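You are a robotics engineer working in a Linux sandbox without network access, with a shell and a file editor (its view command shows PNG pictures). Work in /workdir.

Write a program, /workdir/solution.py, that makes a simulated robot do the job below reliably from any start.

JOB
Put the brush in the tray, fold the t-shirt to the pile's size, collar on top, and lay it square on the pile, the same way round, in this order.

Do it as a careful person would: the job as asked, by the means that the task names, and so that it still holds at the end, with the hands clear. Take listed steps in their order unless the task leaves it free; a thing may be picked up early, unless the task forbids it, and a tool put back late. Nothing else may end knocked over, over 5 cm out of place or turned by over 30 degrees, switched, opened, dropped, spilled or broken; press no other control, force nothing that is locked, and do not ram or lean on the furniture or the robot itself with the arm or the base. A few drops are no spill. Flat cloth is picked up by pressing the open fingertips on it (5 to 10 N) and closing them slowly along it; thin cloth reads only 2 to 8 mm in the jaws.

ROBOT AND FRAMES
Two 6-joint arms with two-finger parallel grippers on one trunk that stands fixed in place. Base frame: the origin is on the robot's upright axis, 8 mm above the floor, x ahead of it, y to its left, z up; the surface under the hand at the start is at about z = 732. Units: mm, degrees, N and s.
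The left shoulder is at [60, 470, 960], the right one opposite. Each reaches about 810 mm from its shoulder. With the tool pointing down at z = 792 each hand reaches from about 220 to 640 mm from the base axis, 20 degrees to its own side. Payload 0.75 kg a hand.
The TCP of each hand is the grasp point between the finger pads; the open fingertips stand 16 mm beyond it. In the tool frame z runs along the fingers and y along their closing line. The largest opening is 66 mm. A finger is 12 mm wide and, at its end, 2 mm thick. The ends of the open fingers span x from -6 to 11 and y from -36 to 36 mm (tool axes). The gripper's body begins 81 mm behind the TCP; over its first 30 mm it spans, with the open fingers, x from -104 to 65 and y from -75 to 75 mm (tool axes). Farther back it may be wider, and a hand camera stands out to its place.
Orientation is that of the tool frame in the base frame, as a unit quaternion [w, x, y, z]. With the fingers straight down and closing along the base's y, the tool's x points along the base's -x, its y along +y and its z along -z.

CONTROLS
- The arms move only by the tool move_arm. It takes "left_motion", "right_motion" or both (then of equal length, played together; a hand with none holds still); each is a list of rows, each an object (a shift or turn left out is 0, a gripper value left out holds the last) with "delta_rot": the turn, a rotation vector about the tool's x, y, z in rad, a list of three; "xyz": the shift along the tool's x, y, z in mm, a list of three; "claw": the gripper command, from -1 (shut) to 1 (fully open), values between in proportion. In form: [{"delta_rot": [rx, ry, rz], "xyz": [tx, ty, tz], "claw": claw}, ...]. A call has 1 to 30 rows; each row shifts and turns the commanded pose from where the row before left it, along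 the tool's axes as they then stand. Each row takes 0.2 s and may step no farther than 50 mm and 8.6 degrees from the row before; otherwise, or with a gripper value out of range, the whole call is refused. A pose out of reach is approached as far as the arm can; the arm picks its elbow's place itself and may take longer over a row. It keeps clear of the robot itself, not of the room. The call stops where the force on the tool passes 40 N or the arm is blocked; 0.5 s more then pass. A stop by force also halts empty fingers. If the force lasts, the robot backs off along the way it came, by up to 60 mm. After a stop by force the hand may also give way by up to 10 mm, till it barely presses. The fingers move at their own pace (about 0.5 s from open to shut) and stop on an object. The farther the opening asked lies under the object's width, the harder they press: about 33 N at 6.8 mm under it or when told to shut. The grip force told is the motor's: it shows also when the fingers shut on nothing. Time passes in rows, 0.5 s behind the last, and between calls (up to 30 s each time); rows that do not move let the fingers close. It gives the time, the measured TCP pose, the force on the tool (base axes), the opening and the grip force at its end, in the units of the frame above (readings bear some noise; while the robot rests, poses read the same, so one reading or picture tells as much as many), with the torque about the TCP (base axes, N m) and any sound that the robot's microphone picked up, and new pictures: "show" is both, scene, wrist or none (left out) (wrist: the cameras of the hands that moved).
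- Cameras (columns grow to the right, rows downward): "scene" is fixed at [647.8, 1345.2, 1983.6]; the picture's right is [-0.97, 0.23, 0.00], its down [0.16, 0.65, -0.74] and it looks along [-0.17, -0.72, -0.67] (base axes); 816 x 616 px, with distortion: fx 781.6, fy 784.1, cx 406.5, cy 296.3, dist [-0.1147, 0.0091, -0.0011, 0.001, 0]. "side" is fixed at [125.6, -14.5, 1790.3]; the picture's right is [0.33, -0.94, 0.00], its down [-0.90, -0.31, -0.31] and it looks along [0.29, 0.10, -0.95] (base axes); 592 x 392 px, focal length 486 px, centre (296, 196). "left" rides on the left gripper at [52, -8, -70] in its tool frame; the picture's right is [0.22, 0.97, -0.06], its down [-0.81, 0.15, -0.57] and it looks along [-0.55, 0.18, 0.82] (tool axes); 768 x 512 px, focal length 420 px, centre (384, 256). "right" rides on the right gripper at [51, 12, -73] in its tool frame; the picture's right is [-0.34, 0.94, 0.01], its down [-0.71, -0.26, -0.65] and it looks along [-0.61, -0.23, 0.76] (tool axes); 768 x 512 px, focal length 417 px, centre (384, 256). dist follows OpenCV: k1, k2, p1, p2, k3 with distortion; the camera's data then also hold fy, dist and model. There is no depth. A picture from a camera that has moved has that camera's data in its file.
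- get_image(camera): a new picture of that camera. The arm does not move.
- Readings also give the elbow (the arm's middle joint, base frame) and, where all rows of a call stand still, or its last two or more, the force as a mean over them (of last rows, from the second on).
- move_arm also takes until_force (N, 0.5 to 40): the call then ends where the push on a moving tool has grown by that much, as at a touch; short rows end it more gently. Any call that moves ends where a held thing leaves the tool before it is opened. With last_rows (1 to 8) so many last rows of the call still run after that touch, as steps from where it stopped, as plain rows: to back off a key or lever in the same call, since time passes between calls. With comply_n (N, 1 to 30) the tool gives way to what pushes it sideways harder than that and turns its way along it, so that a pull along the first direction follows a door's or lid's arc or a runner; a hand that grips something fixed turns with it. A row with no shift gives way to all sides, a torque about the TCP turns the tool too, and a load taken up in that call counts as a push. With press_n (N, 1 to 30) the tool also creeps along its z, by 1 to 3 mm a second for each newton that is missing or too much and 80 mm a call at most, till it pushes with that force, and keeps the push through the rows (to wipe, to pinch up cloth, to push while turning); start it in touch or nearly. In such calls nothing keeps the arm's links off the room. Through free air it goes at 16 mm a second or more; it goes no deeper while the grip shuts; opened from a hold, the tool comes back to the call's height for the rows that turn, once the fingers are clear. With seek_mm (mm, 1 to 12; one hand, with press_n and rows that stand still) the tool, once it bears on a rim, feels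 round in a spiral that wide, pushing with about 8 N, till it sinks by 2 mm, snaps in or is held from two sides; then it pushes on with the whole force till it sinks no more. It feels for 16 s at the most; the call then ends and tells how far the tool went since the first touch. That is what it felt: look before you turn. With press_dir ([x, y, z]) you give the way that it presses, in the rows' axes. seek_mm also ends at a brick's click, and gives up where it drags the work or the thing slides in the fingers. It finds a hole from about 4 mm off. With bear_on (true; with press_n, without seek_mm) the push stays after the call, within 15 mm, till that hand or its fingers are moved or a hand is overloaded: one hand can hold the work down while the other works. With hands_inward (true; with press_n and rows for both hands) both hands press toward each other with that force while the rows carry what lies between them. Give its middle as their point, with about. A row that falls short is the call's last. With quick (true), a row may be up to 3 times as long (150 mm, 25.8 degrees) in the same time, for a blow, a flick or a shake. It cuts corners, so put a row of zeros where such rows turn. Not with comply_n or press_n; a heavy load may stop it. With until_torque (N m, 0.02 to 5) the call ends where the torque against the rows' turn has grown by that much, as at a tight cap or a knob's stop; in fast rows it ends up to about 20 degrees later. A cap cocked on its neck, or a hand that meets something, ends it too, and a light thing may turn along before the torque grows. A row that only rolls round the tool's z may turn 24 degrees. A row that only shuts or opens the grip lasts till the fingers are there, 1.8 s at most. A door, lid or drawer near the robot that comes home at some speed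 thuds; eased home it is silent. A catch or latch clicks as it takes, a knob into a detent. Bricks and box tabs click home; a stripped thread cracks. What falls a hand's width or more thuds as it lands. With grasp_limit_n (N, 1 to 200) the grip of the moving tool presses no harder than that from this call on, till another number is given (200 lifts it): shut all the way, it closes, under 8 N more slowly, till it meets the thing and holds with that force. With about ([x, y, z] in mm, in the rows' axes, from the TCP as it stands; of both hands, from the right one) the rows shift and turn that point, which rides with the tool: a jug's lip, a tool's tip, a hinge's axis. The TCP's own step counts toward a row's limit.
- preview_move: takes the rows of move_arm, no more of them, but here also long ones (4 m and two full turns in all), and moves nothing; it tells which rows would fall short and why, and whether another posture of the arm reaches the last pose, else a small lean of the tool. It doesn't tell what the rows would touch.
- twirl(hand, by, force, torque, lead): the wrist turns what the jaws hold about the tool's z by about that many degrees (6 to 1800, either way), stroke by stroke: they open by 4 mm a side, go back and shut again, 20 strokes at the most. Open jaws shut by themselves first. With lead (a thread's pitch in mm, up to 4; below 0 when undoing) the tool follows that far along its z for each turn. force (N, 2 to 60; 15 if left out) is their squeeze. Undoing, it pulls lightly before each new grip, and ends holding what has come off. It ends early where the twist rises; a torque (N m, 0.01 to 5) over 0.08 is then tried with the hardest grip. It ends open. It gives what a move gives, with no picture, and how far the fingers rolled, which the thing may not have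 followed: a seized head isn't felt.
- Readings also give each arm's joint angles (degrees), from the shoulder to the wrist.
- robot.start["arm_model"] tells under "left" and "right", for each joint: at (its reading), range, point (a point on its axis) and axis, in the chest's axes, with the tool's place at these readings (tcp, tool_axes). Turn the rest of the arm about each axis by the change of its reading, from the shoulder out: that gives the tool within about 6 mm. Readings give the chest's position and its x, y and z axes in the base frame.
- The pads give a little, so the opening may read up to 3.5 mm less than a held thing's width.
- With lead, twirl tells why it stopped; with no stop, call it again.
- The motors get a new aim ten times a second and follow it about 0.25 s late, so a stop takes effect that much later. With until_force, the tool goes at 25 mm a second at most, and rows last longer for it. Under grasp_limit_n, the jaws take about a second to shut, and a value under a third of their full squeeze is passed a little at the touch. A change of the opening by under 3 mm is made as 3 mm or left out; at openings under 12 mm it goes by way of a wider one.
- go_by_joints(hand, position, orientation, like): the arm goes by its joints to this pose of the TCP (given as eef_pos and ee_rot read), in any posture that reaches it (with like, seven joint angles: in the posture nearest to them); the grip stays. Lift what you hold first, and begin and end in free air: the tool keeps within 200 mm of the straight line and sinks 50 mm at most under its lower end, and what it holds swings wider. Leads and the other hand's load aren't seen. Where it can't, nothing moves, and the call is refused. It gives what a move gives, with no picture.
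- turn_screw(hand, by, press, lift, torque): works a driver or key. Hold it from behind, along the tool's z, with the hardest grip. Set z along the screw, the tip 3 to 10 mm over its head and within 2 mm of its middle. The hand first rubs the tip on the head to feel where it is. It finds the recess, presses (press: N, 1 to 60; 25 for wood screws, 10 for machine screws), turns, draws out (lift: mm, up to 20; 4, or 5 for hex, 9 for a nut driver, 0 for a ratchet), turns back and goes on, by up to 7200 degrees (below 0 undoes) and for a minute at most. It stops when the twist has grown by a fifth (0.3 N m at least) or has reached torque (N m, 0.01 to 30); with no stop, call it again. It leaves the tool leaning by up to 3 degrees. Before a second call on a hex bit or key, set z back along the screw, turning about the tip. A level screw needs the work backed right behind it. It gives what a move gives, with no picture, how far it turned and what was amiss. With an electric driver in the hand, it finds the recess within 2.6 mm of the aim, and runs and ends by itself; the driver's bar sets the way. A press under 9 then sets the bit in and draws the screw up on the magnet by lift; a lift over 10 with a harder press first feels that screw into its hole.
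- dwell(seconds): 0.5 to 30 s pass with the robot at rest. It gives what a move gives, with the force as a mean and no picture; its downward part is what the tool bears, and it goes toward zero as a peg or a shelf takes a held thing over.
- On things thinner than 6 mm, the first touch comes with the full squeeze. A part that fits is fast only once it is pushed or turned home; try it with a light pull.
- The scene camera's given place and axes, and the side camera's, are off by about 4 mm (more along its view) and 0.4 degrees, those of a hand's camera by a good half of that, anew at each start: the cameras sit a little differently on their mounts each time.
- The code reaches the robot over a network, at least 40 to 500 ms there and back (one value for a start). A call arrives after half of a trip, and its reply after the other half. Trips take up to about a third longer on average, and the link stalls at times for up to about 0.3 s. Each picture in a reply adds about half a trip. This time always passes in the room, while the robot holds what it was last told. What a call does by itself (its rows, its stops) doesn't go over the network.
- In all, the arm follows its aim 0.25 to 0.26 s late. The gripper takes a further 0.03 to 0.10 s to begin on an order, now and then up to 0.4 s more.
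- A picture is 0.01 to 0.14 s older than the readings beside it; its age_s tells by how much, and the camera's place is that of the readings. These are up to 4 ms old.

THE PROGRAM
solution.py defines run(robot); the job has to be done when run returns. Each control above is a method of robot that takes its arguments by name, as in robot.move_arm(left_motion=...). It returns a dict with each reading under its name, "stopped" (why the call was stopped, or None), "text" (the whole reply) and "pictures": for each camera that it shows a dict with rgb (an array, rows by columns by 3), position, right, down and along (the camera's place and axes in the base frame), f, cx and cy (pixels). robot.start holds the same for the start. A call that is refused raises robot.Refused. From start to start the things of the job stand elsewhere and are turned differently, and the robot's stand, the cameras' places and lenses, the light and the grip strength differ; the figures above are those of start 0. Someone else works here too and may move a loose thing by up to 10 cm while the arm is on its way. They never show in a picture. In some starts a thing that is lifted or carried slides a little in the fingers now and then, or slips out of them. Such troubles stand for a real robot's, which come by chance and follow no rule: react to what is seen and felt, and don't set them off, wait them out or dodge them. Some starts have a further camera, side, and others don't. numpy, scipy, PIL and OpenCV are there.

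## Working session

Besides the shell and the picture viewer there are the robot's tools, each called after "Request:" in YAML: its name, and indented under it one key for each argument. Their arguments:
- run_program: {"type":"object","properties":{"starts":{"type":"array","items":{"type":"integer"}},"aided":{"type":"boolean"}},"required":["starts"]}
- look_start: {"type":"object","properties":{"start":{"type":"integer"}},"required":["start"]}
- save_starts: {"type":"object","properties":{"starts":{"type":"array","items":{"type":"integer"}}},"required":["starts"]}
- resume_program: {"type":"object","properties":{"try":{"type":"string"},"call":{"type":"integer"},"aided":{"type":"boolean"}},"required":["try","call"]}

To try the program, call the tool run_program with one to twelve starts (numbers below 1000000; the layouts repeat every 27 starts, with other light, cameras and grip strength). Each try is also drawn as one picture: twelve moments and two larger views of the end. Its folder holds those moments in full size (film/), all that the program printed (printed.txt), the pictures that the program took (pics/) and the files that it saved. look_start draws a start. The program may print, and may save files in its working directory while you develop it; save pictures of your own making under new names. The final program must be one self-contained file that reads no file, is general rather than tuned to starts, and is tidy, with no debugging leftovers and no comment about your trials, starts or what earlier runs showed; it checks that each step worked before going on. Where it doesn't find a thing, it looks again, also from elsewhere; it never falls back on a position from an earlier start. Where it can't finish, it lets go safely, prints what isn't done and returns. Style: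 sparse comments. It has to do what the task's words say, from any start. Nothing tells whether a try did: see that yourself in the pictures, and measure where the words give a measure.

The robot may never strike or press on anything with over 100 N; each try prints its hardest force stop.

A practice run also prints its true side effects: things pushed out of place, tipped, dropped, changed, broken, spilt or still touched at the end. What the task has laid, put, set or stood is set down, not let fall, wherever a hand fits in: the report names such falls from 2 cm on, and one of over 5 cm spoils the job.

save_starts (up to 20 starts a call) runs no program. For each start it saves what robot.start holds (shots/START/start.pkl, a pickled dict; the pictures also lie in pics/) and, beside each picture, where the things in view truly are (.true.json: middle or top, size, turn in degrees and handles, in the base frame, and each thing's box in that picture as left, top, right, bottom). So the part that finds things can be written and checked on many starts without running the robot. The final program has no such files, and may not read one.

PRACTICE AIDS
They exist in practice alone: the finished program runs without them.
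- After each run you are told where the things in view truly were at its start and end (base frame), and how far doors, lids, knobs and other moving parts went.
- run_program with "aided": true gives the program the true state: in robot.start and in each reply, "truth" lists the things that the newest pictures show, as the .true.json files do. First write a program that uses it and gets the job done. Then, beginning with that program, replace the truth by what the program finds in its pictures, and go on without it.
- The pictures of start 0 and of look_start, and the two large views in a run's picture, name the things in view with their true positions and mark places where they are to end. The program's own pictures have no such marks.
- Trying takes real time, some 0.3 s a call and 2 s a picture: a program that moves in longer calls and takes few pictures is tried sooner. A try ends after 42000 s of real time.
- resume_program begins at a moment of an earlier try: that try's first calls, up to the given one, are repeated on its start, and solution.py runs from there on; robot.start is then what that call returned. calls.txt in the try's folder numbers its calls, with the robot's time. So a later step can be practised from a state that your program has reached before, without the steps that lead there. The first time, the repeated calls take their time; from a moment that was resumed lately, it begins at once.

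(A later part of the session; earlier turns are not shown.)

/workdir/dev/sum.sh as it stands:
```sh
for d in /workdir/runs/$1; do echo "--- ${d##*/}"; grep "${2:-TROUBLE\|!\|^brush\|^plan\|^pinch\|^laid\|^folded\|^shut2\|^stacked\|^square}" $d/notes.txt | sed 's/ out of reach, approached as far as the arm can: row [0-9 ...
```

```bash
cd /workdir; sh dev/sum.sh '023*'
```

```text
--- 023_start1
brush #35 right 45 6.2 zt+1 s[-2 2 0][307 655] p[-5 1 0][290 222] b[0 3 0] t[-2 1 1]
brush #57 left 0 0.0 zt+1 s[-2 2 0][307 655] p[-5 1 0][290 222] b[-2 3 0] t[-2 1 1]
plan #63 1 {'left': 95,'right': -112} [480 126 15] [420 -240 0] 29.9
pinch #75 l e[10 -3 1] w6.7 g17 r e[2 6 -3] w8.4 g11
laid #82 l e[2 -1 2] w6.4 g16 r e[1 2 2] w7.2 g8 [(44.0),(31.0)]
folded #90 zt+1 s[6 -2 4][292 232] p[-2 2 0][290 222] pile [356 -409 5] low [15 -7] -3 | shirt [471 124 101] corners [[138,-118],[126,118],[-148,88],[-115,-88]] neck [139 -5] top 58
plan2 #124 11.0
shut2 #137 l e[8 0 7] w6.4 g18 r e[6 2 8] w7.0 g20
 ! 138 shut2 ['the right upper arm leant on something, up to 44 N', 'hardest press of base, trunk or arm so far: 43 N', 'stopped in row 23 (right hand): the arm was blocked (upper arm on something out
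 ! 139 shut2 ['the right upper arm leant on something, up to 35 N', 'hardest press of base, trunk or arm so far: 43 N']
 ! 140 lay ['the right upper arm leant on something, up to 36 N', 'hardest press of base, trunk or arm so far: 43 N']
 ! 141 lay ['the right upper arm leant on something, up to 34 N', 'hardest press of base, trunk or arm so far: 43 N', 'stopped in row 2 (right hand): the arm was blocked (upper arm on something outsid
 ! 142 lay ['the right upper arm leant on something, up to 8 N', 'hardest press of base, trunk or arm so far: 43 N']
 ! 143 lay ['hardest press of base, trunk or arm so far: 43 N']
 ! 144 lay ['hardest press of base, trunk or arm so far: 43 N']
laid #146 l e[4 -4 7] w6.4 g17 r e[1 5 2] w6.7 g20 [(48.0),(40.0)]
 ! 147 laid ['hardest press of base, trunk or arm so far: 43 N']
 ! 148 laid ['hardest press of base, trunk or arm so far: 43 N']
 ! 149 laid ['hardest press of base, trunk or arm so far: 43 N']
stacked #151 zt+1 p[-2 -2 1][290 223] pile [422 -236 88] low [2 -16] -6 | shirt [412 -232 86] corners [[147,-112],[127,123],[-142,102],[-118,-73]] neck [144 12] top 90
 ! 152 stacked ['hardest press of base, trunk or arm so far: 43 N']
 ! 153 return_pile ['hardest press of base, trunk or arm so far: 43 N']
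 ! 157 lean ['hardest press of base, trunk or arm so far: 43 N']
 ! 158 lean ['hardest press of base, trunk or arm so far: 43 N']
 ! 159 lean ['hardest press of base, trunk or arm so far: 43 N']
 ! 160 lean ['hardest press of base, trunk or arm so far: 43 N']
 ! 161 lean ['hardest press of base, trunk or arm so far: 43 N']
 ! 162 pushed ['hardest press of base, trunk or arm so far: 43 N']
 ! 163 pushed ['hardest press of base, trunk or arm so far: 43 N']
 ! 167 lean ['hardest press of base, trunk or arm so far: 43 N']
 ! 168 lean ['hardest press of base, trunk or arm so far: 43 N']
 ! 169 lean ['hardest press of base, trunk or arm so far: 43 N']
 ! 170 lean ['hardest press of base, trunk or arm so far: 43 N']
 ! 171 lean ['hardest press of base, trunk or arm so far: 43 N']
 ! 172 pushed ['hardest press of base, trunk or arm so far: 43 N']
 ! 173 pushed ['hardest press of base, trunk or arm so far: 43 N']
 ! 174 pushed ['hardest press of base, trunk or arm so far: 43 N']
 ! 175 pushed ['hardest press of base, trunk or arm so far: 43 N']
 ! 179 lean ['hardest press of base, trunk or arm so far: 43 N']
 ! 180 lean ['hardest press of base, trunk or arm so far: 43 N']
 ! 181 lean ['hardest press of base, trunk or arm so far: 43 N']
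 ! 182 lean ['hardest press of base, trunk or arm so far: 43 N']
 ! 183 lean ['hardest press of base, trunk or arm so far: 43 N']
 ! 184 pushed ['hardest press of base, trunk or arm so far: 43 N']
 ! 185 pushed ['hardest press of base, trunk or arm so far: 43 N']
 ! 189 lean ['hardest press of base, trunk or arm so far: 43 N']
 ! 190 lean ['hardest press of base, trunk or arm so far: 43 N']
 ! 191 lean ['hardest press of base, trunk or arm so far: 43 N']
 ! 192 lean ['hardest press of base, trunk or arm so far: 43 N']
 ! 193 lean ['hardest press of base, trunk or arm so far: 43 N']
 ! 194 pushed ['hardest press of base, trunk or arm so far: 43 N']
 ! 195 pushed ['hardest press of base, trunk or arm so far: 43 N']
 ! 196 pushed ['hardest press of base, trunk or arm so far: 43 N']
 ! 197 pushed ['hardest press of base, trunk or arm so far: 43 N']
 ! 198 pushed ['hardest press of base, trunk or arm so far: 43 N']
 ! 199 pushed ['hardest press of base, trunk or arm so far: 43 N']
 ! 203 lean ['hardest press of base, trunk or arm so far: 43 N']
 ! 204 lean ['hardest press of base, trunk or arm so far: 43 N']
 ! 205 lean ['hardest press of base, trunk or arm so far: 43 N']
 ! 206 lean ['hardest press of base, trunk or arm so far: 43 N']
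 ! 207 lean ['hardest press of base, trunk or arm so far: 43 N']
 ! 208 pushed ['hardest press of base, trunk or arm so far: 43 N']
 ! 209 pushed ['hardest press of base, trunk or arm so far: 43 N']
 ! 213 lean ['hardest press of base, trunk or arm so far: 43 N']
 ! 214 lean ['hardest press of base, trunk or arm so far: 43 N']
 ! 215 lean ['hardest press of base, trunk or arm so far: 43 N']
 ! 216 lean ['hardest press of base, trunk or arm so far: 43 N']
 ! 217 lean ['hardest press of base, trunk or arm so far: 43 N']
 ! 218 lean ['hardest press of base, trunk or arm so far: 43 N']
 ! 219 pushed ['hardest press of base, trunk or arm so far: 43 N']
 ! 220 pushed ['hardest press of base, trunk or arm so far: 43 N']
 ! 224 tracked ['hardest press of base, trunk or arm so far: 43 N']
strokes 9 pile [351 -410 1] low [4 -3] -6 | shirt [354 -401 -1] corners [[126,123],[-143,102],[-118,-74],[146,-114]] neck [144 10] top 89 == return_pile #224 t=366/1312
--- 023_start16
brush #36 right 35 4.8 zt+1 s[0 3 0][309 655] p[-5 3 1][289 221] b[0 4 -1] t[0 3 0]
brush #57 left 0 0.0 zt+1 s[0 3 0][309 656] p[-5 3 1][289 221] b[0 5 -1] t[0 4 0]
plan #63 1 {'left': 95,'right': -112} [480 126 15] [420 -240 0] 26.8
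pinch #75 l e[8 -5 3] w7.0 g16 r e[4 3 -4] w8.1 g8
laid #82 l e[2 -2 2] w6.6 g15 r e[2 0 2] w7.5 g6 [(44.0),(31.0)]
folded #90 zt+1 s[4 0 2][301 226] p[-3 2 1][289 222] pile [375 -456 10] low [16 -4] -2 | shirt [475 124 103] corners [[141,-116],[126,116],[-146,93],[-121,-93]] neck [142 -6] top 52
plan2 #127 10.1
shut2 #140 l e[6 -4 7] w6.5 g18 r e[7 2 10] w6.9 g19
laid #147 l e[3 -1 2] w6.3 g17 r e[1 4 1] w6.9 g19 [(48.0),(41.0)]
stacked #152 zt+1 p[-1 -2 0][290 222] pile [428 -229 84] low [11 -13] -3 | shirt [420 -232 84] corners [[126,119],[-146,108],[-135,-93],[141,-106]] neck [139 6] top 95
strokes 12 pile [363 -528 8] low [13 10] 5 | shirt [352 -524 10] corners [[115,122],[-156,101],[-137,-100],[139,-102]] neck [134 9] top 94 == return_pile #252 t=354/1292
--- 023_start2
brush #36 right 25 5.3 zt-0 s[-2 -1 0][306 653] p[-5 1 1][284 219] b[-1 -2 1] t[-1 -1 0]
brush #57 left 0 0.0 zt-1 s[-2 -1 0][306 654] p[-5 0 1][284 219] b[-2 -2 0] t[-1 -1 0]
plan #63 1 {'left': 112,'right': -112} [480 126 15] [420 -240 0] 28.5
pinch #76 l e[9 -1 0] w7.9 g10 r e[5 7 -1] w8.3 g11
laid #83 l e[3 -2 2] w7.2 g7 r e[2 1 2] w7.4 g7 [(44.0),(31.0)]
folded #91 zt-1 s[-2 -10 1][295 228] p[-5 -1 1][285 219] pile [454 -426 2] low [13 -11] -2 | shirt [476 132 103] corners [[135,-112],[118,112],[-146,89],[-107,-89]] neck [134 -7] top 55
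plan2 #129 11.6
shut2 #142 l e[7 -3 7] w6.3 g22 r e[6 1 7] w7.0 g19
 ! 143 shut2 ['the right upper arm leant on something, up to 33 N', 'hardest press of base, trunk or arm so far: 31 N', 'stopped in row 24 (right hand): the arm was blocked (upper arm on something out
 ! 144 shut2 ['the right upper arm leant on something, up to 45 N', 'hardest press of base, trunk or arm so far: 45 N']
 ! 145 lay ['the right upper arm leant on something, up to 54 N', 'hardest press of base, trunk or arm so far: 54 N']
 ! 146 lay ['the right upper arm leant on something, up to 8 N', 'hardest press of base, trunk or arm so far: 54 N']
 ! 147 lay ['hardest press of base, trunk or arm so far: 54 N']
 ! 148 lay ['hardest press of base, trunk or arm so far: 54 N']
laid #150 l e[0 6 -2] w6.2 g22 r e[0 1 -5] w7.0 g19 [(48.0),(40.0)]
 ! 151 laid ['hardest press of base, trunk or arm so far: 54 N']
 ! 152 laid ['hardest press of base, trunk or arm so far: 54 N']
 ! 153 laid ['hardest press of base, trunk or arm so far: 54 N']
stacked #155 zt-1 p[-2 -4 1][286 221] pile [421 -238 87] low [13 -15] -2 | shirt [418 -230 89] corners [[145,-117],[122,134],[-142,102],[-94,-105]] neck [145 18] top 86
 ! 156 stacked ['hardest press of base, trunk or arm so far: 54 N']
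 ! 157 return_pile ['hardest press of base, trunk or arm so far: 54 N']
 ! 161 lean ['hardest press of base, trunk or arm so far: 54 N']
 ! 162 lean ['hardest press of base, trunk or arm so far: 54 N']
 ! 163 lean ['hardest press of base, trunk or arm so far: 54 N']
 ! 164 lean ['hardest press of base, trunk or arm so far: 54 N']
 ! 165 lean ['hardest press of base, trunk or arm so far: 54 N']
 ! 166 pushed ['hardest press of base, trunk or arm so far: 54 N']
 ! 167 pushed ['hardest press of base, trunk or arm so far: 54 N']
 ! 171 lean ['hardest press of base, trunk or arm so far: 54 N']
 ! 172 lean ['hardest press of base, trunk or arm so far: 54 N']
 ! 173 lean ['hardest press of base, trunk or arm so far: 54 N']
 ! 174 lean ['hardest press of base, trunk or arm so far: 54 N', 'stopped in row 6 (right hand): the force on the tool passed its limit at 43 N (the readings are from after the stop); the commanded po
 ! 175 lean ['hardest press of base, trunk or arm so far: 54 N']
 ! 176 lean ['hardest press of base, trunk or arm so far: 54 N']
 ! 180 lean ['hardest press of base, trunk or arm so far: 54 N']
 ! 181 lean ['hardest press of base, trunk or arm so far: 54 N']
 ! 182 lean ['hardest press of base, trunk or arm so far: 54 N']
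 ! 183 lean ['hardest press of base, trunk or arm so far: 54 N']
 ! 184 lean ['hardest press of base, trunk or arm so far: 54 N']
 ! 185 pushed ['hardest press of base, trunk or arm so far: 54 N', 'stopped in row 3 (right hand): the held thing left the tool; the commanded pose is now the measured one']
 ! 186 pushed ['hardest press of base, trunk or arm so far: 54 N']
 ! 187 pushed ['hardest press of base, trunk or arm so far: 54 N']
 ! 191 lean ['hardest press of base, trunk or arm so far: 54 N']
 ! 192 lean ['hardest press of base, trunk or arm so far: 54 N']
 ! 193 lean ['hardest press of base, trunk or arm so far: 54 N']
 ! 194 lean ['hardest press of base, trunk or arm so far: 54 N']
 ! 195 lean ['hardest press of base, trunk or arm so far: 54 N']
 ! 196 pushed ['hardest press of base, trunk or arm so far: 54 N']
 ! 197 pushed ['hardest press of base, trunk or arm so far: 54 N']
 ! 198 pushed ['hardest press of base, trunk or arm so far: 54 N']
 ! 199 pushed ['hardest press of base, trunk or arm so far: 54 N']
 ! 200 pushed ['hardest press of base, trunk or arm so far: 54 N']
 ! 201 pushed ['hardest press of base, trunk or arm so far: 54 N']
 ! 205 lean ['hardest press of base, trunk or arm so far: 54 N']
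 ! 206 lean ['hardest press of base, trunk or arm so far: 54 N']
 ! 207 lean ['hardest press of base, trunk or arm so far: 54 N']
 ! 208 lean ['hardest press of base, trunk or arm so far: 54 N']
 ! 209 lean ['hardest press of base, trunk or arm so far: 54 N']
 ! 210 pushed ['hardest press of base, trunk or arm so far: 54 N']
 ! 211 pushed ['hardest press of base, trunk or arm so far: 54 N']
 ! 212 pushed ['hardest press of base, trunk or arm so far: 54 N']
 ! 213 pushed ['hardest press of base, trunk or arm so far: 54 N']
 ! 217 tracked ['hardest press of base, trunk or arm so far: 54 N']
strokes 8 pile [438 -426 -3] low [10 -0] 2 | shirt [446 -425 -2] corners [[124,129],[-141,103],[-96,-106],[144,-121]] neck [144 15] top 86 == return_pile #217 t=266/1026
--- 023_start9
brush #38 right 0 0.0 zt+7 s[-4 1 0][304 653] p[-5 1 1][290 222] b[-6 2 1] t[-4 -1 0]
brush #60 left 0 0.0 zt+7 s[-4 1 0][304 652] p[-5 1 1][289 222] b[-6 0 0] t[-4 -1 0]
plan #66 -1 {'right': -112,'left': 80} [570 98 -15] [400 -240 0] 45.7
pinch #79 l e[-1 -7 -5] w8.2 g6 r e[10 -2 0] w7.8 g10
laid #86 l e[-1 -6 2] w7.4 g5 r e[2 0 1] w7.0 g8 [(35.0),(48.0)]
folded #94 zt+4 s[-5 5 -1][303 215] p[-5 0 1][290 222] pile [320 -656 -7] low [13 -12] -3 | shirt [566 100 -101] corners [[-139,-83],[128,-110],[145,110],[-135,83]] neck [142 6] top 50
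plan2 #143 23.8
shut2 #156 l e[3 -4 7] w6.6 g18 r e[10 -4 4] w5.9 g21
 ! 160 lay ['right hand (row 7: joint 6 at its end (1 is at the shoulder); short by 14.0 mm and 4.0 degrees)']
 ! 161 lay ['right hand (row 1: joint 6 at its end (1 is at the shoulder); short by 23.0 mm and 1.0 degrees)']
 ! 162 lay ['right hand (row 1: joint 6 at its end (1 is at the shoulder); short by 7.0 mm and 1.0 degrees)']
laid #164 l e[32 1 53] w6.2 g17 r e[52 3 75] w5.5 g21 [(44.0),(39.0)]
strokes 4 pile [400 -241 -89] low [16 -5] -2 laid #164 t=198/739 l e[32 1 53] F[0
```

```bash
cd /workdir && wc -l src/*.py dev/*.py && cat build.sh
```

```text
   171 src/a_geom.py
   127 src/b_plan.py
   148 src/c_arms.py
   314 src/d_eyes.py
   478 src/e_job.py
    22 dev/cal.py
    21 dev/camerr.py
     1 dev/cfg.py
    14 dev/chart.py
    22 dev/col.py
     8 dev/crop.py
    21 dev/e1.py
    18 dev/e10.py
    18 dev/e2.py
    22 dev/e3.py
    19 dev/e4.py
    20 dev/e5.py
    20 dev/e6.py
    20 dev/e7.py
    21 dev/e8.py
    31 dev/e9.py
     5 dev/exp.py
    47 dev/kin.py
    77 dev/lib.py
    53 dev/main.py
    14 dev/mont.py
    33 dev/offline.py
    12 dev/replay.py
    30 dev/seg.py
    12 dev/showlog.py
    52 dev/spy.py
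    34 dev/study.py
    11 dev/study2.py
    13 dev/study3.py
    21 dev/tmpl.py
    17 dev/tools.py
    19 dev/truth.py
    19 dev/view.py
    48 dev/vis0.py
  2053 total
#!/bin/sh
cd /workdir; echo "$1" > dev/cfg.py; cat src/a_geom.py src/b_plan.py src/c_arms.py src/d_eyes.py src/e_job.py dev/spy.py dev/main.py > solution.py; python3 -c "exec(open('solution.py').read())"
```

```bash
cd /workdir && cat src/a_geom.py src/b_plan.py
```

```text
"""Put the brush in the tray, fold the t-shirt with both hands and lay it on the pile."""
import itertools
from collections import namedtuple

import cv2
import numpy as np
from scipy.spatial.transform import Rotation

HANDS = ("left", "right")
SIDE = {"left": 1, "right": -1}
UP = np.array([0.0, 0.0, 1.0])

SHOULDER = {h: np.array([60.0, 470.0 * SIDE[h], 960.0]) for h in HANDS}
UPPER_ARM, FOREARM, WRIST_TO_TIP, TCP_TO_TIP, OPEN = 305.9, 300.0, 216.0, 16.0, 66.0
DECK_FRONT, DECK_TOP, TABLE_HEIGHT = 182.0, 856.0, 736.0
UNFIT = 1000.0
LOWEST_UPPER_ARM = np.radians(8.8)
HAND_CORNERS = np.array([[65, 0, -82], [-104, 0, -112], [-125, 0, -150], [0, 75, -100], [0, -75, -100],
                         [0, 50, -45], [0, -50, -45], [40, 0, -230], [-40, 0, -230]])

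# A hand's pose is given by the point between its fingertips and the tool's axes.
Pose = namedtuple("Pose", "tip axes")


class Trouble(Exception):
    """A step cannot be finished."""


# ---------------------------------------------------------------- geometry

def dot(a, b):
    return (a * b).sum(-1)


def norm(a):
    return np.linalg.norm(a, axis=-1)


def wrap(angle, period=360):
    return (angle + period / 2) % period - period / 2


def heading(angle):
    return np.stack([np.cos(np.radians(angle)), np.sin(np.radians(angle))], -1)


def bearing(v):
    return np.degrees(np.arctan2(v[1], v[0]))


def point(xy, z):
    return np.array([xy[0], xy[1], z], float)


def turn(axis, angle):
    return Rotation.from_euler(axis, angle, degrees=True).as_matrix()


def down(yaw=0, pitch=0, roll=0):
    """Fingers down, the camera looking toward yaw; pitch leans them that way, roll to the left of it."""
    return turn("z", yaw) @ np.diag([-1.0, 1.0, -1.0]) @ turn("YX", [-pitch, -roll])


def to_world(place, local):
    """A place is x, y and a heading; local points lie along that heading and to its left."""
    local, ahead = np.asarray(local, float), heading(place[..., 2])
    return place[..., :2] + local[..., :1] * ahead + local[..., 1:] * ahead[..., ::-1] * (-1, 1)


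def to_local(place, xy):
    c, s = heading(place[2])
    return (np.asarray(xy, float) - place[:2]) @ np.array([[c, -s], [s, c]])


def shifted(place, ahead, left=0, angle=0):
    return np.append(to_world(place, (ahead, left)), place[2] + angle)


def mirrored(half):
    return np.array(half + [(a, -b) for a, b in half[::-1] if b], float)


def rectangle(length, width, corner=0.5):
    a, b = length / 2, width / 2
    return mirrored([(a, b - corner), (a - corner, b), (corner - a, b), (-a, b - corner)])


def nearest_on(outline, points):
    """For each point: how deep it lies inside a counter-clockwise outline, the nearest spot and its inward normal."""
    edge = np.roll(outline, -1, 0) - outline
    d = points[:, None] - outline
    offsets = d - np.clip(dot(d, edge) / dot(edge, edge), 0, 1)[..., None] * edge
    offset = offsets[np.arange(len(points)), dot(offsets, offsets).argmin(1)]
    left = edge[:, 0] * d[..., 1] > edge[:, 1] * d[..., 0]
    crossed = ((d[..., 1] < 0) != (d[..., 1] < edge[:, 1])) & (left == (edge[:, 1] > 0))
    depth = np.where(crossed.sum(1) % 2, 1, -1) * (norm(offset) + 1e-9)
    return depth, points - offset, offset / depth[:, None]


def gap_between(a, b):
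    """Clearance between two convex outlines; a may be a stack of shifted copies."""
    first = a.reshape(-1, *a.shape[-2:])[0]
    edges = np.vstack([np.roll(p, -1, 0) - p for p in (first, b)])
    normals = (edges[:, ::-1] * [1, -1] / norm(edges)[:, None]).T
    pa, pb = a @ normals, b @ normals
    return np.maximum(pa.min(-2) - pb.max(0), pb.min(0) - pa.max(-2)).max(-1)


def linkage(hand, tip, axes):
    """A point and the axis of each joint, elbow up, for these poses."""
    along, shoulder = np.broadcast_to(axes[..., 2], tip.shape), SHOULDER[hand]
    wrist = tip - WRIST_TO_TIP * along
    d = wrist - shoulder
    r, span = norm(d[..., :2]), norm(d)
    fold = np.arccos(np.clip((span ** 2 + FOREARM ** 2 - UPPER_ARM ** 2) / (2 * span * FOREARM), -1, 1))
    slope, out = (np.arctan2(d[..., 2], r) - fold)[..., None], d * [1, 1, 0] / r[..., None]
    ahead, beside = np.cos(slope) * out + np.sin(slope) * UP, np.cross(UP, out)
    hinge = np.cross(ahead, along) + 1e-9 * beside
    return ((shoulder, shoulder, wrist - FOREARM * ahead, wrist, wrist, wrist),
            (UP, beside, beside, ahead, hinge / norm(hinge)[..., None], along))


def misread(joints, errors):
    """Turn and shift from where a hand is read to where it is, given six joint offsets and the base's shift."""
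    turns = Rotation.from_rotvec(np.array(joints[1]) * errors[:6, None], degrees=True).as_matrix()
    swing, shift = np.eye(3), errors[6:]
    for pivot, step in zip(joints[0], turns):
        swing, shift = swing @ step, shift + swing @ (pivot - step @ pivot)
    return swing, shift


def reach_left(d):
    """How much farther a wrist could go that lies at d from its shoulder."""
    r, z = norm(d[..., :2]), d[..., 2]
    from_elbow = np.hypot(r - UPPER_ARM * np.cos(LOWEST_UPPER_ARM), z - UPPER_ARM * np.sin(LOWEST_UPPER_ARM))
    return np.where(np.arctan2(z, r) > LOWEST_UPPER_ARM, UPPER_ARM + FOREARM - norm(d), FOREARM - from_elbow)


def slack(hand, tip, axes, twist_near=0):
    """Room (about mm) left to the arm's reach and to the wrist's limits, its last joint turned toward twist_near."""
    pivots, (_, beside, _, ahead, hinge, along) = linkage(hand, tip, axes)
    d = pivots[-1] - pivots[0]
    roll, bend = np.degrees(np.arccos(np.clip([dot(hinge, beside), dot(along, ahead)], -1, 1)))
    twist = -SIDE[hand] * np.degrees(np.arctan2(dot(hinge, axes[..., 0]), dot(hinge, axes[..., 1])))
    twist = abs(twist_near + wrap(twist - twist_near))
    return np.min([reach_left(d), norm(d[..., :2]) - 90, norm(d) - 130,
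                   2 * (140 - roll), 3 * (122 - bend), 4 * (bend - 8), 4 * (166 - twist)], 0)


def cramp(room, refusal=UNFIT):
    """A cost that is nothing with room to spare and rises steeply as it runs out."""
    return (np.maximum(35 - room, 0) / 20) ** 2 + (room < 5) * refusal


def box(place, half, top):
    """An obstacle, as a function that gives the cost of points near it."""
    def cost(points):
        beside = abs(to_local(place, points[..., :2])) - half
        return cramp(2 * np.maximum(np.maximum(beside[..., 0], beside[..., 1]), points[..., 2] - top))
    return cost


def off_deck(points):
    return np.maximum(points[..., 0] - DECK_FRONT, points[..., 2] - DECK_TOP).min(-1)


def strain(hand, tip, axes, obstacles, twist_near=0):
    """The cost of a pose, by its nearness to the arm's limits and to obstacles."""
    corners = tip[..., None, :] + HAND_CORNERS @ np.swapaxes(axes, -1, -2)
    room = np.minimum(slack(hand, tip, axes, twist_near), 2 * off_deck(corners))
    return np.max([cramp(room)] + [cost(corners).max(-1) for cost in obstacles], 0)


# ---------------------------------------------------------------- two-handed routes

# One station of both hands along a fold line. The place's heading points from that line into the
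# shirt; roll is the lean wanted in that direction, and leeway how far the hands may depart from it.
Station = namedtuple("Station", "place z roll leeway")

FACINGS = np.array([-90, 90])
ROLLS, PITCHES, SKEWS = np.arange(-10, 81, 10), np.arange(-30, 51, 10), np.arange(-30, 31, 10)
LEANS = {h: np.array([[[[turn("y", -roll) @ down(facing * SIDE[h] + skew, pitch) for skew in SKEWS]
                        for pitch in PITCHES] for roll in ROLLS] for facing in FACINGS]) for h in HANDS}
LEAN_STEPS = [np.where(abs(d) > most, UNFIT, (d / scale) ** 2) for d, scale, most in (
    (ROLLS[:, None] - ROLLS, 25, 20), (PITCHES[:, None] - PITCHES, 8, 10), (SKEWS[:, None] - SKEWS, 14, 10))]


def cheapest_leans(costs):
    """Cheapest smooth sequence through costs[station, facing, roll, pitch, skew]."""
    totals = [costs[0]]
    for cost in costs[1:]:
        best = totals[-1]
        for step in LEAN_STEPS:
            best = (np.moveaxis(best, 1, -1)[..., None] + step).min(-2)
        totals.append(best + cost)
    picks, change = [], 0
    for total in totals[::-1]:
        facing, i, j, k = pick = np.unravel_index(np.argmin(total + change), total.shape)
        picks.append(pick)
        change = sum(np.ix_(1e9 * (np.arange(2) != facing), LEAN_STEPS[0][i], LEAN_STEPS[1][j], LEAN_STEPS[2][k]))
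    return totals[-1].min(), picks[::-1]


def route(stations, grips, obstacles):
    """Cost and poses of both hands through the stations; grips tells where each holds along the line."""
    frames = turn("z", [[s.place[2]] for s in stations])
    roll, pitch, skew = np.ix_(ROLLS, PITCHES, SKEWS)
    liking = np.array([((roll - s.roll) / (s.leeway + 0.3)) ** 2 + (skew / (s.leeway + 12)) ** 2
                       + (pitch / (2 * s.leeway + 22)) ** 2 for s in stations])[:, None]
    # Each hand keeps to its own side of a plane between them, which leans toward the robot as they do.
    parting = np.array([(0, 1, -0.45 * heading(s.place[2])[1]) for s in stations])
    tips, costs, bulge = {}, {}, {}
    for h in HANDS:
        tips[h] = np.array([point(to_world(s.place, (0, grips[h])), s.z) for s in stations])
        axes = frames[:, None, None, None, None] @ LEANS[h]
        everywhere = np.broadcast_to(tips[h][:, None, None, None, None], axes.shape[:-1])
        twists = np.array([50 + SIDE[h] * s.place[2] + FACINGS for s in stations])[..., None, None, None]
        costs[h] = liking + strain(h, everywhere, axes, obstacles, twists)
        bulge[h] = (-SIDE[h] * np.einsum("si,...ij->s...j", parting, LEANS[h]) @ HAND_CORNERS.T).max(-1)
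    between = grips["left"] - grips["right"] - 12
    options = []
    for share in (0.3, 0.4, 0.5, 0.6, 0.7):
        options.append({h: cheapest_leans(costs[h] + UNFIT * (bulge[h] > part * between))
                        for h, part in zip(HANDS, (share, 1 - share))})
    best = min(options, key=lambda o: o["left"][0] + o["right"][0])
    poses = {h: [Pose(tip, frame @ LEANS[h][pick]) for tip, frame, pick in zip(tips[h], frames, best[h][1])]
             for h in HANDS}
    return best["left"][0] + best["right"][0], poses


# Rows of: distance ahead of the folded shirt's middle, height, roll, leeway.
# LAY lowers the hanging shirt in a Z, so that both sides end up under its front. TAKE slides under its near edge.
HALF_WIDTH, PINCH_LINE = 114, 127
LAY = [(-150, 425, 35, 40), (-38, 365, 40, 40), (26, 298, 45, 35), (89, 228, 50, 30), (72, 174, 50, 30),
       (-10, 127, 40, 25), (-65, 74, 40, 20), (-94, 22, 40, 12)]
TAKE = [(-HALF_WIDTH - 5, 70, 40, 20), (-HALF_WIDTH - 5, 22, 40, 8), (25 - HALF_WIDTH, 8, 40, 6), (-82, 70, 40, 30)]


def stations_over(place, z, rows):
    return [Station(shifted(place, ahead), z + height, roll, leeway) for ahead, height, roll, leeway in rows]


def first_fold(line, spot, z):
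    """Stations that pinch the flat shirt on a fold line, lift and turn it, and lay it down at spot."""
    lay = stations_over(spot, z, LAY)
    lift = [Station(line + share * (lay[0].place - line), z + 60 + (lay[0].z - z - 60) * share ** 1.3, min(35, 70 * share), 35)
            for share in (0, 0.2, 0.4, 0.6, 0.8)]
    return [Station(line, z + 45, 0, 10), Station(line, z - 8, 0, 0)] + lift + lay


def second_fold(spot, goal, z, top):
    """Stations that take the folded shirt by its near edge, lift it clear and lay it on the pile."""
    lay, high = stations_over(goal, top, LAY), shifted(spot, -100)
    lift = [Station(shifted(spot, -55), z + 250, 45, 35), Station(high, z + 415, 40, 40),
            Station((high + lay[0].place) / 2, lay[0].z + 25, 40, 40)]
    return stations_over(spot, z, TAKE) + lift + lay


# ---------------------------------------------------------------- sliding the pile

# A stroke is a spot on the pile, the direction of the force there (both in the pile's axes), a length and a skew.
# DRAGS press on its top. PUSHES meet its side just above the table, which leaves a shirt on it undisturbed.
GYRATION = 115.0
LENGTHS = (14, 26, 40, 58, 80, 108, 142, 185)
DRAGS = np.array([(x, y, way, length, 0) for x in (-95, -45, 0, 45, 95) for y in (-62, 0, 62) for way in range(0, 360, 18)
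                  for length in LENGTHS if heading(way) @ (x, y) > -10])
SIDES = ([(x, -117 * side, 90 * side) for x in (-108, -60, -25, 0, 25, 60, 108) for side in (1, -1)]
         + [(x, y, way) for x, way in ((-146, 0), (158, 180)) for y in (-82, -40, 0, 40, 82)])
PUSHES = np.array([(x, y, way + skew, length, skew) for x, y, way in SIDES for skew in (-24, -12, 0, 12, 24)
                   for length in LENGTHS])
RIM = mirrored([(141, 0), (141, 62), (122, 112), (0, 112), (-141, 110), (-141, 0)])


def slid(places, strokes, share=1.0):
    """The pile's places after this share of the strokes: it moves along the force and turns with its lever."""
    force, length = heading(strokes[..., 2]), strokes[..., 3] * share
    swing = np.degrees(length * (strokes[..., 0] * force[..., 1] - strokes[..., 1] * force[..., 0]) / GYRATION ** 2)
    chord = (length * np.sinc(swing / 360))[..., None] * heading(strokes[..., 2] + swing / 2)
    return np.concatenate([to_world(places, chord), (places[..., 2] + swing)[..., None]], -1)


def plan_strokes(place, goal, strokes, trouble):
    """The few strokes that bring the pile to goal with the least trouble, found by a beam search."""
    places, spent, plans, best = place[None], np.zeros(1), np.zeros((1, 0), int), []
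    for _ in range(5):
        ends = slid(places[:, None], strokes)
        far, turned = norm(ends[..., :2] - goal[:2]), abs(wrap(ends[..., 2] - goal[2]))
        left = far / 70 + turned / 25
        i, j = np.unravel_index(np.argsort(spent[:, None] + left, None)[:30000], left.shape)
        spent = spent[i] + 1 + strokes[j, 3] / 200 + (strokes[j, 4] / 35) ** 2 + trouble(places[i], strokes[j])
        plans = np.column_stack([plans[i], j])
        totals = spent + np.hypot(far[i, j] / 12, turned[i, j] / 6) ** 1.5
        best.append((totals.min(), plans[totals.argmin()]))
        order = np.argsort(spent + left[i, j])
        _, distinct = np.unique(np.round(ends[i, j][order] / (20, 20, 8)), axis=0, return_index=True)
        keep = order[np.sort(distinct)[:120]]
        places, spent, plans = ends[i, j][keep], spent[keep], plans[keep]
    return strokes[min(best, key=lambda o: o[0])[1]]
```

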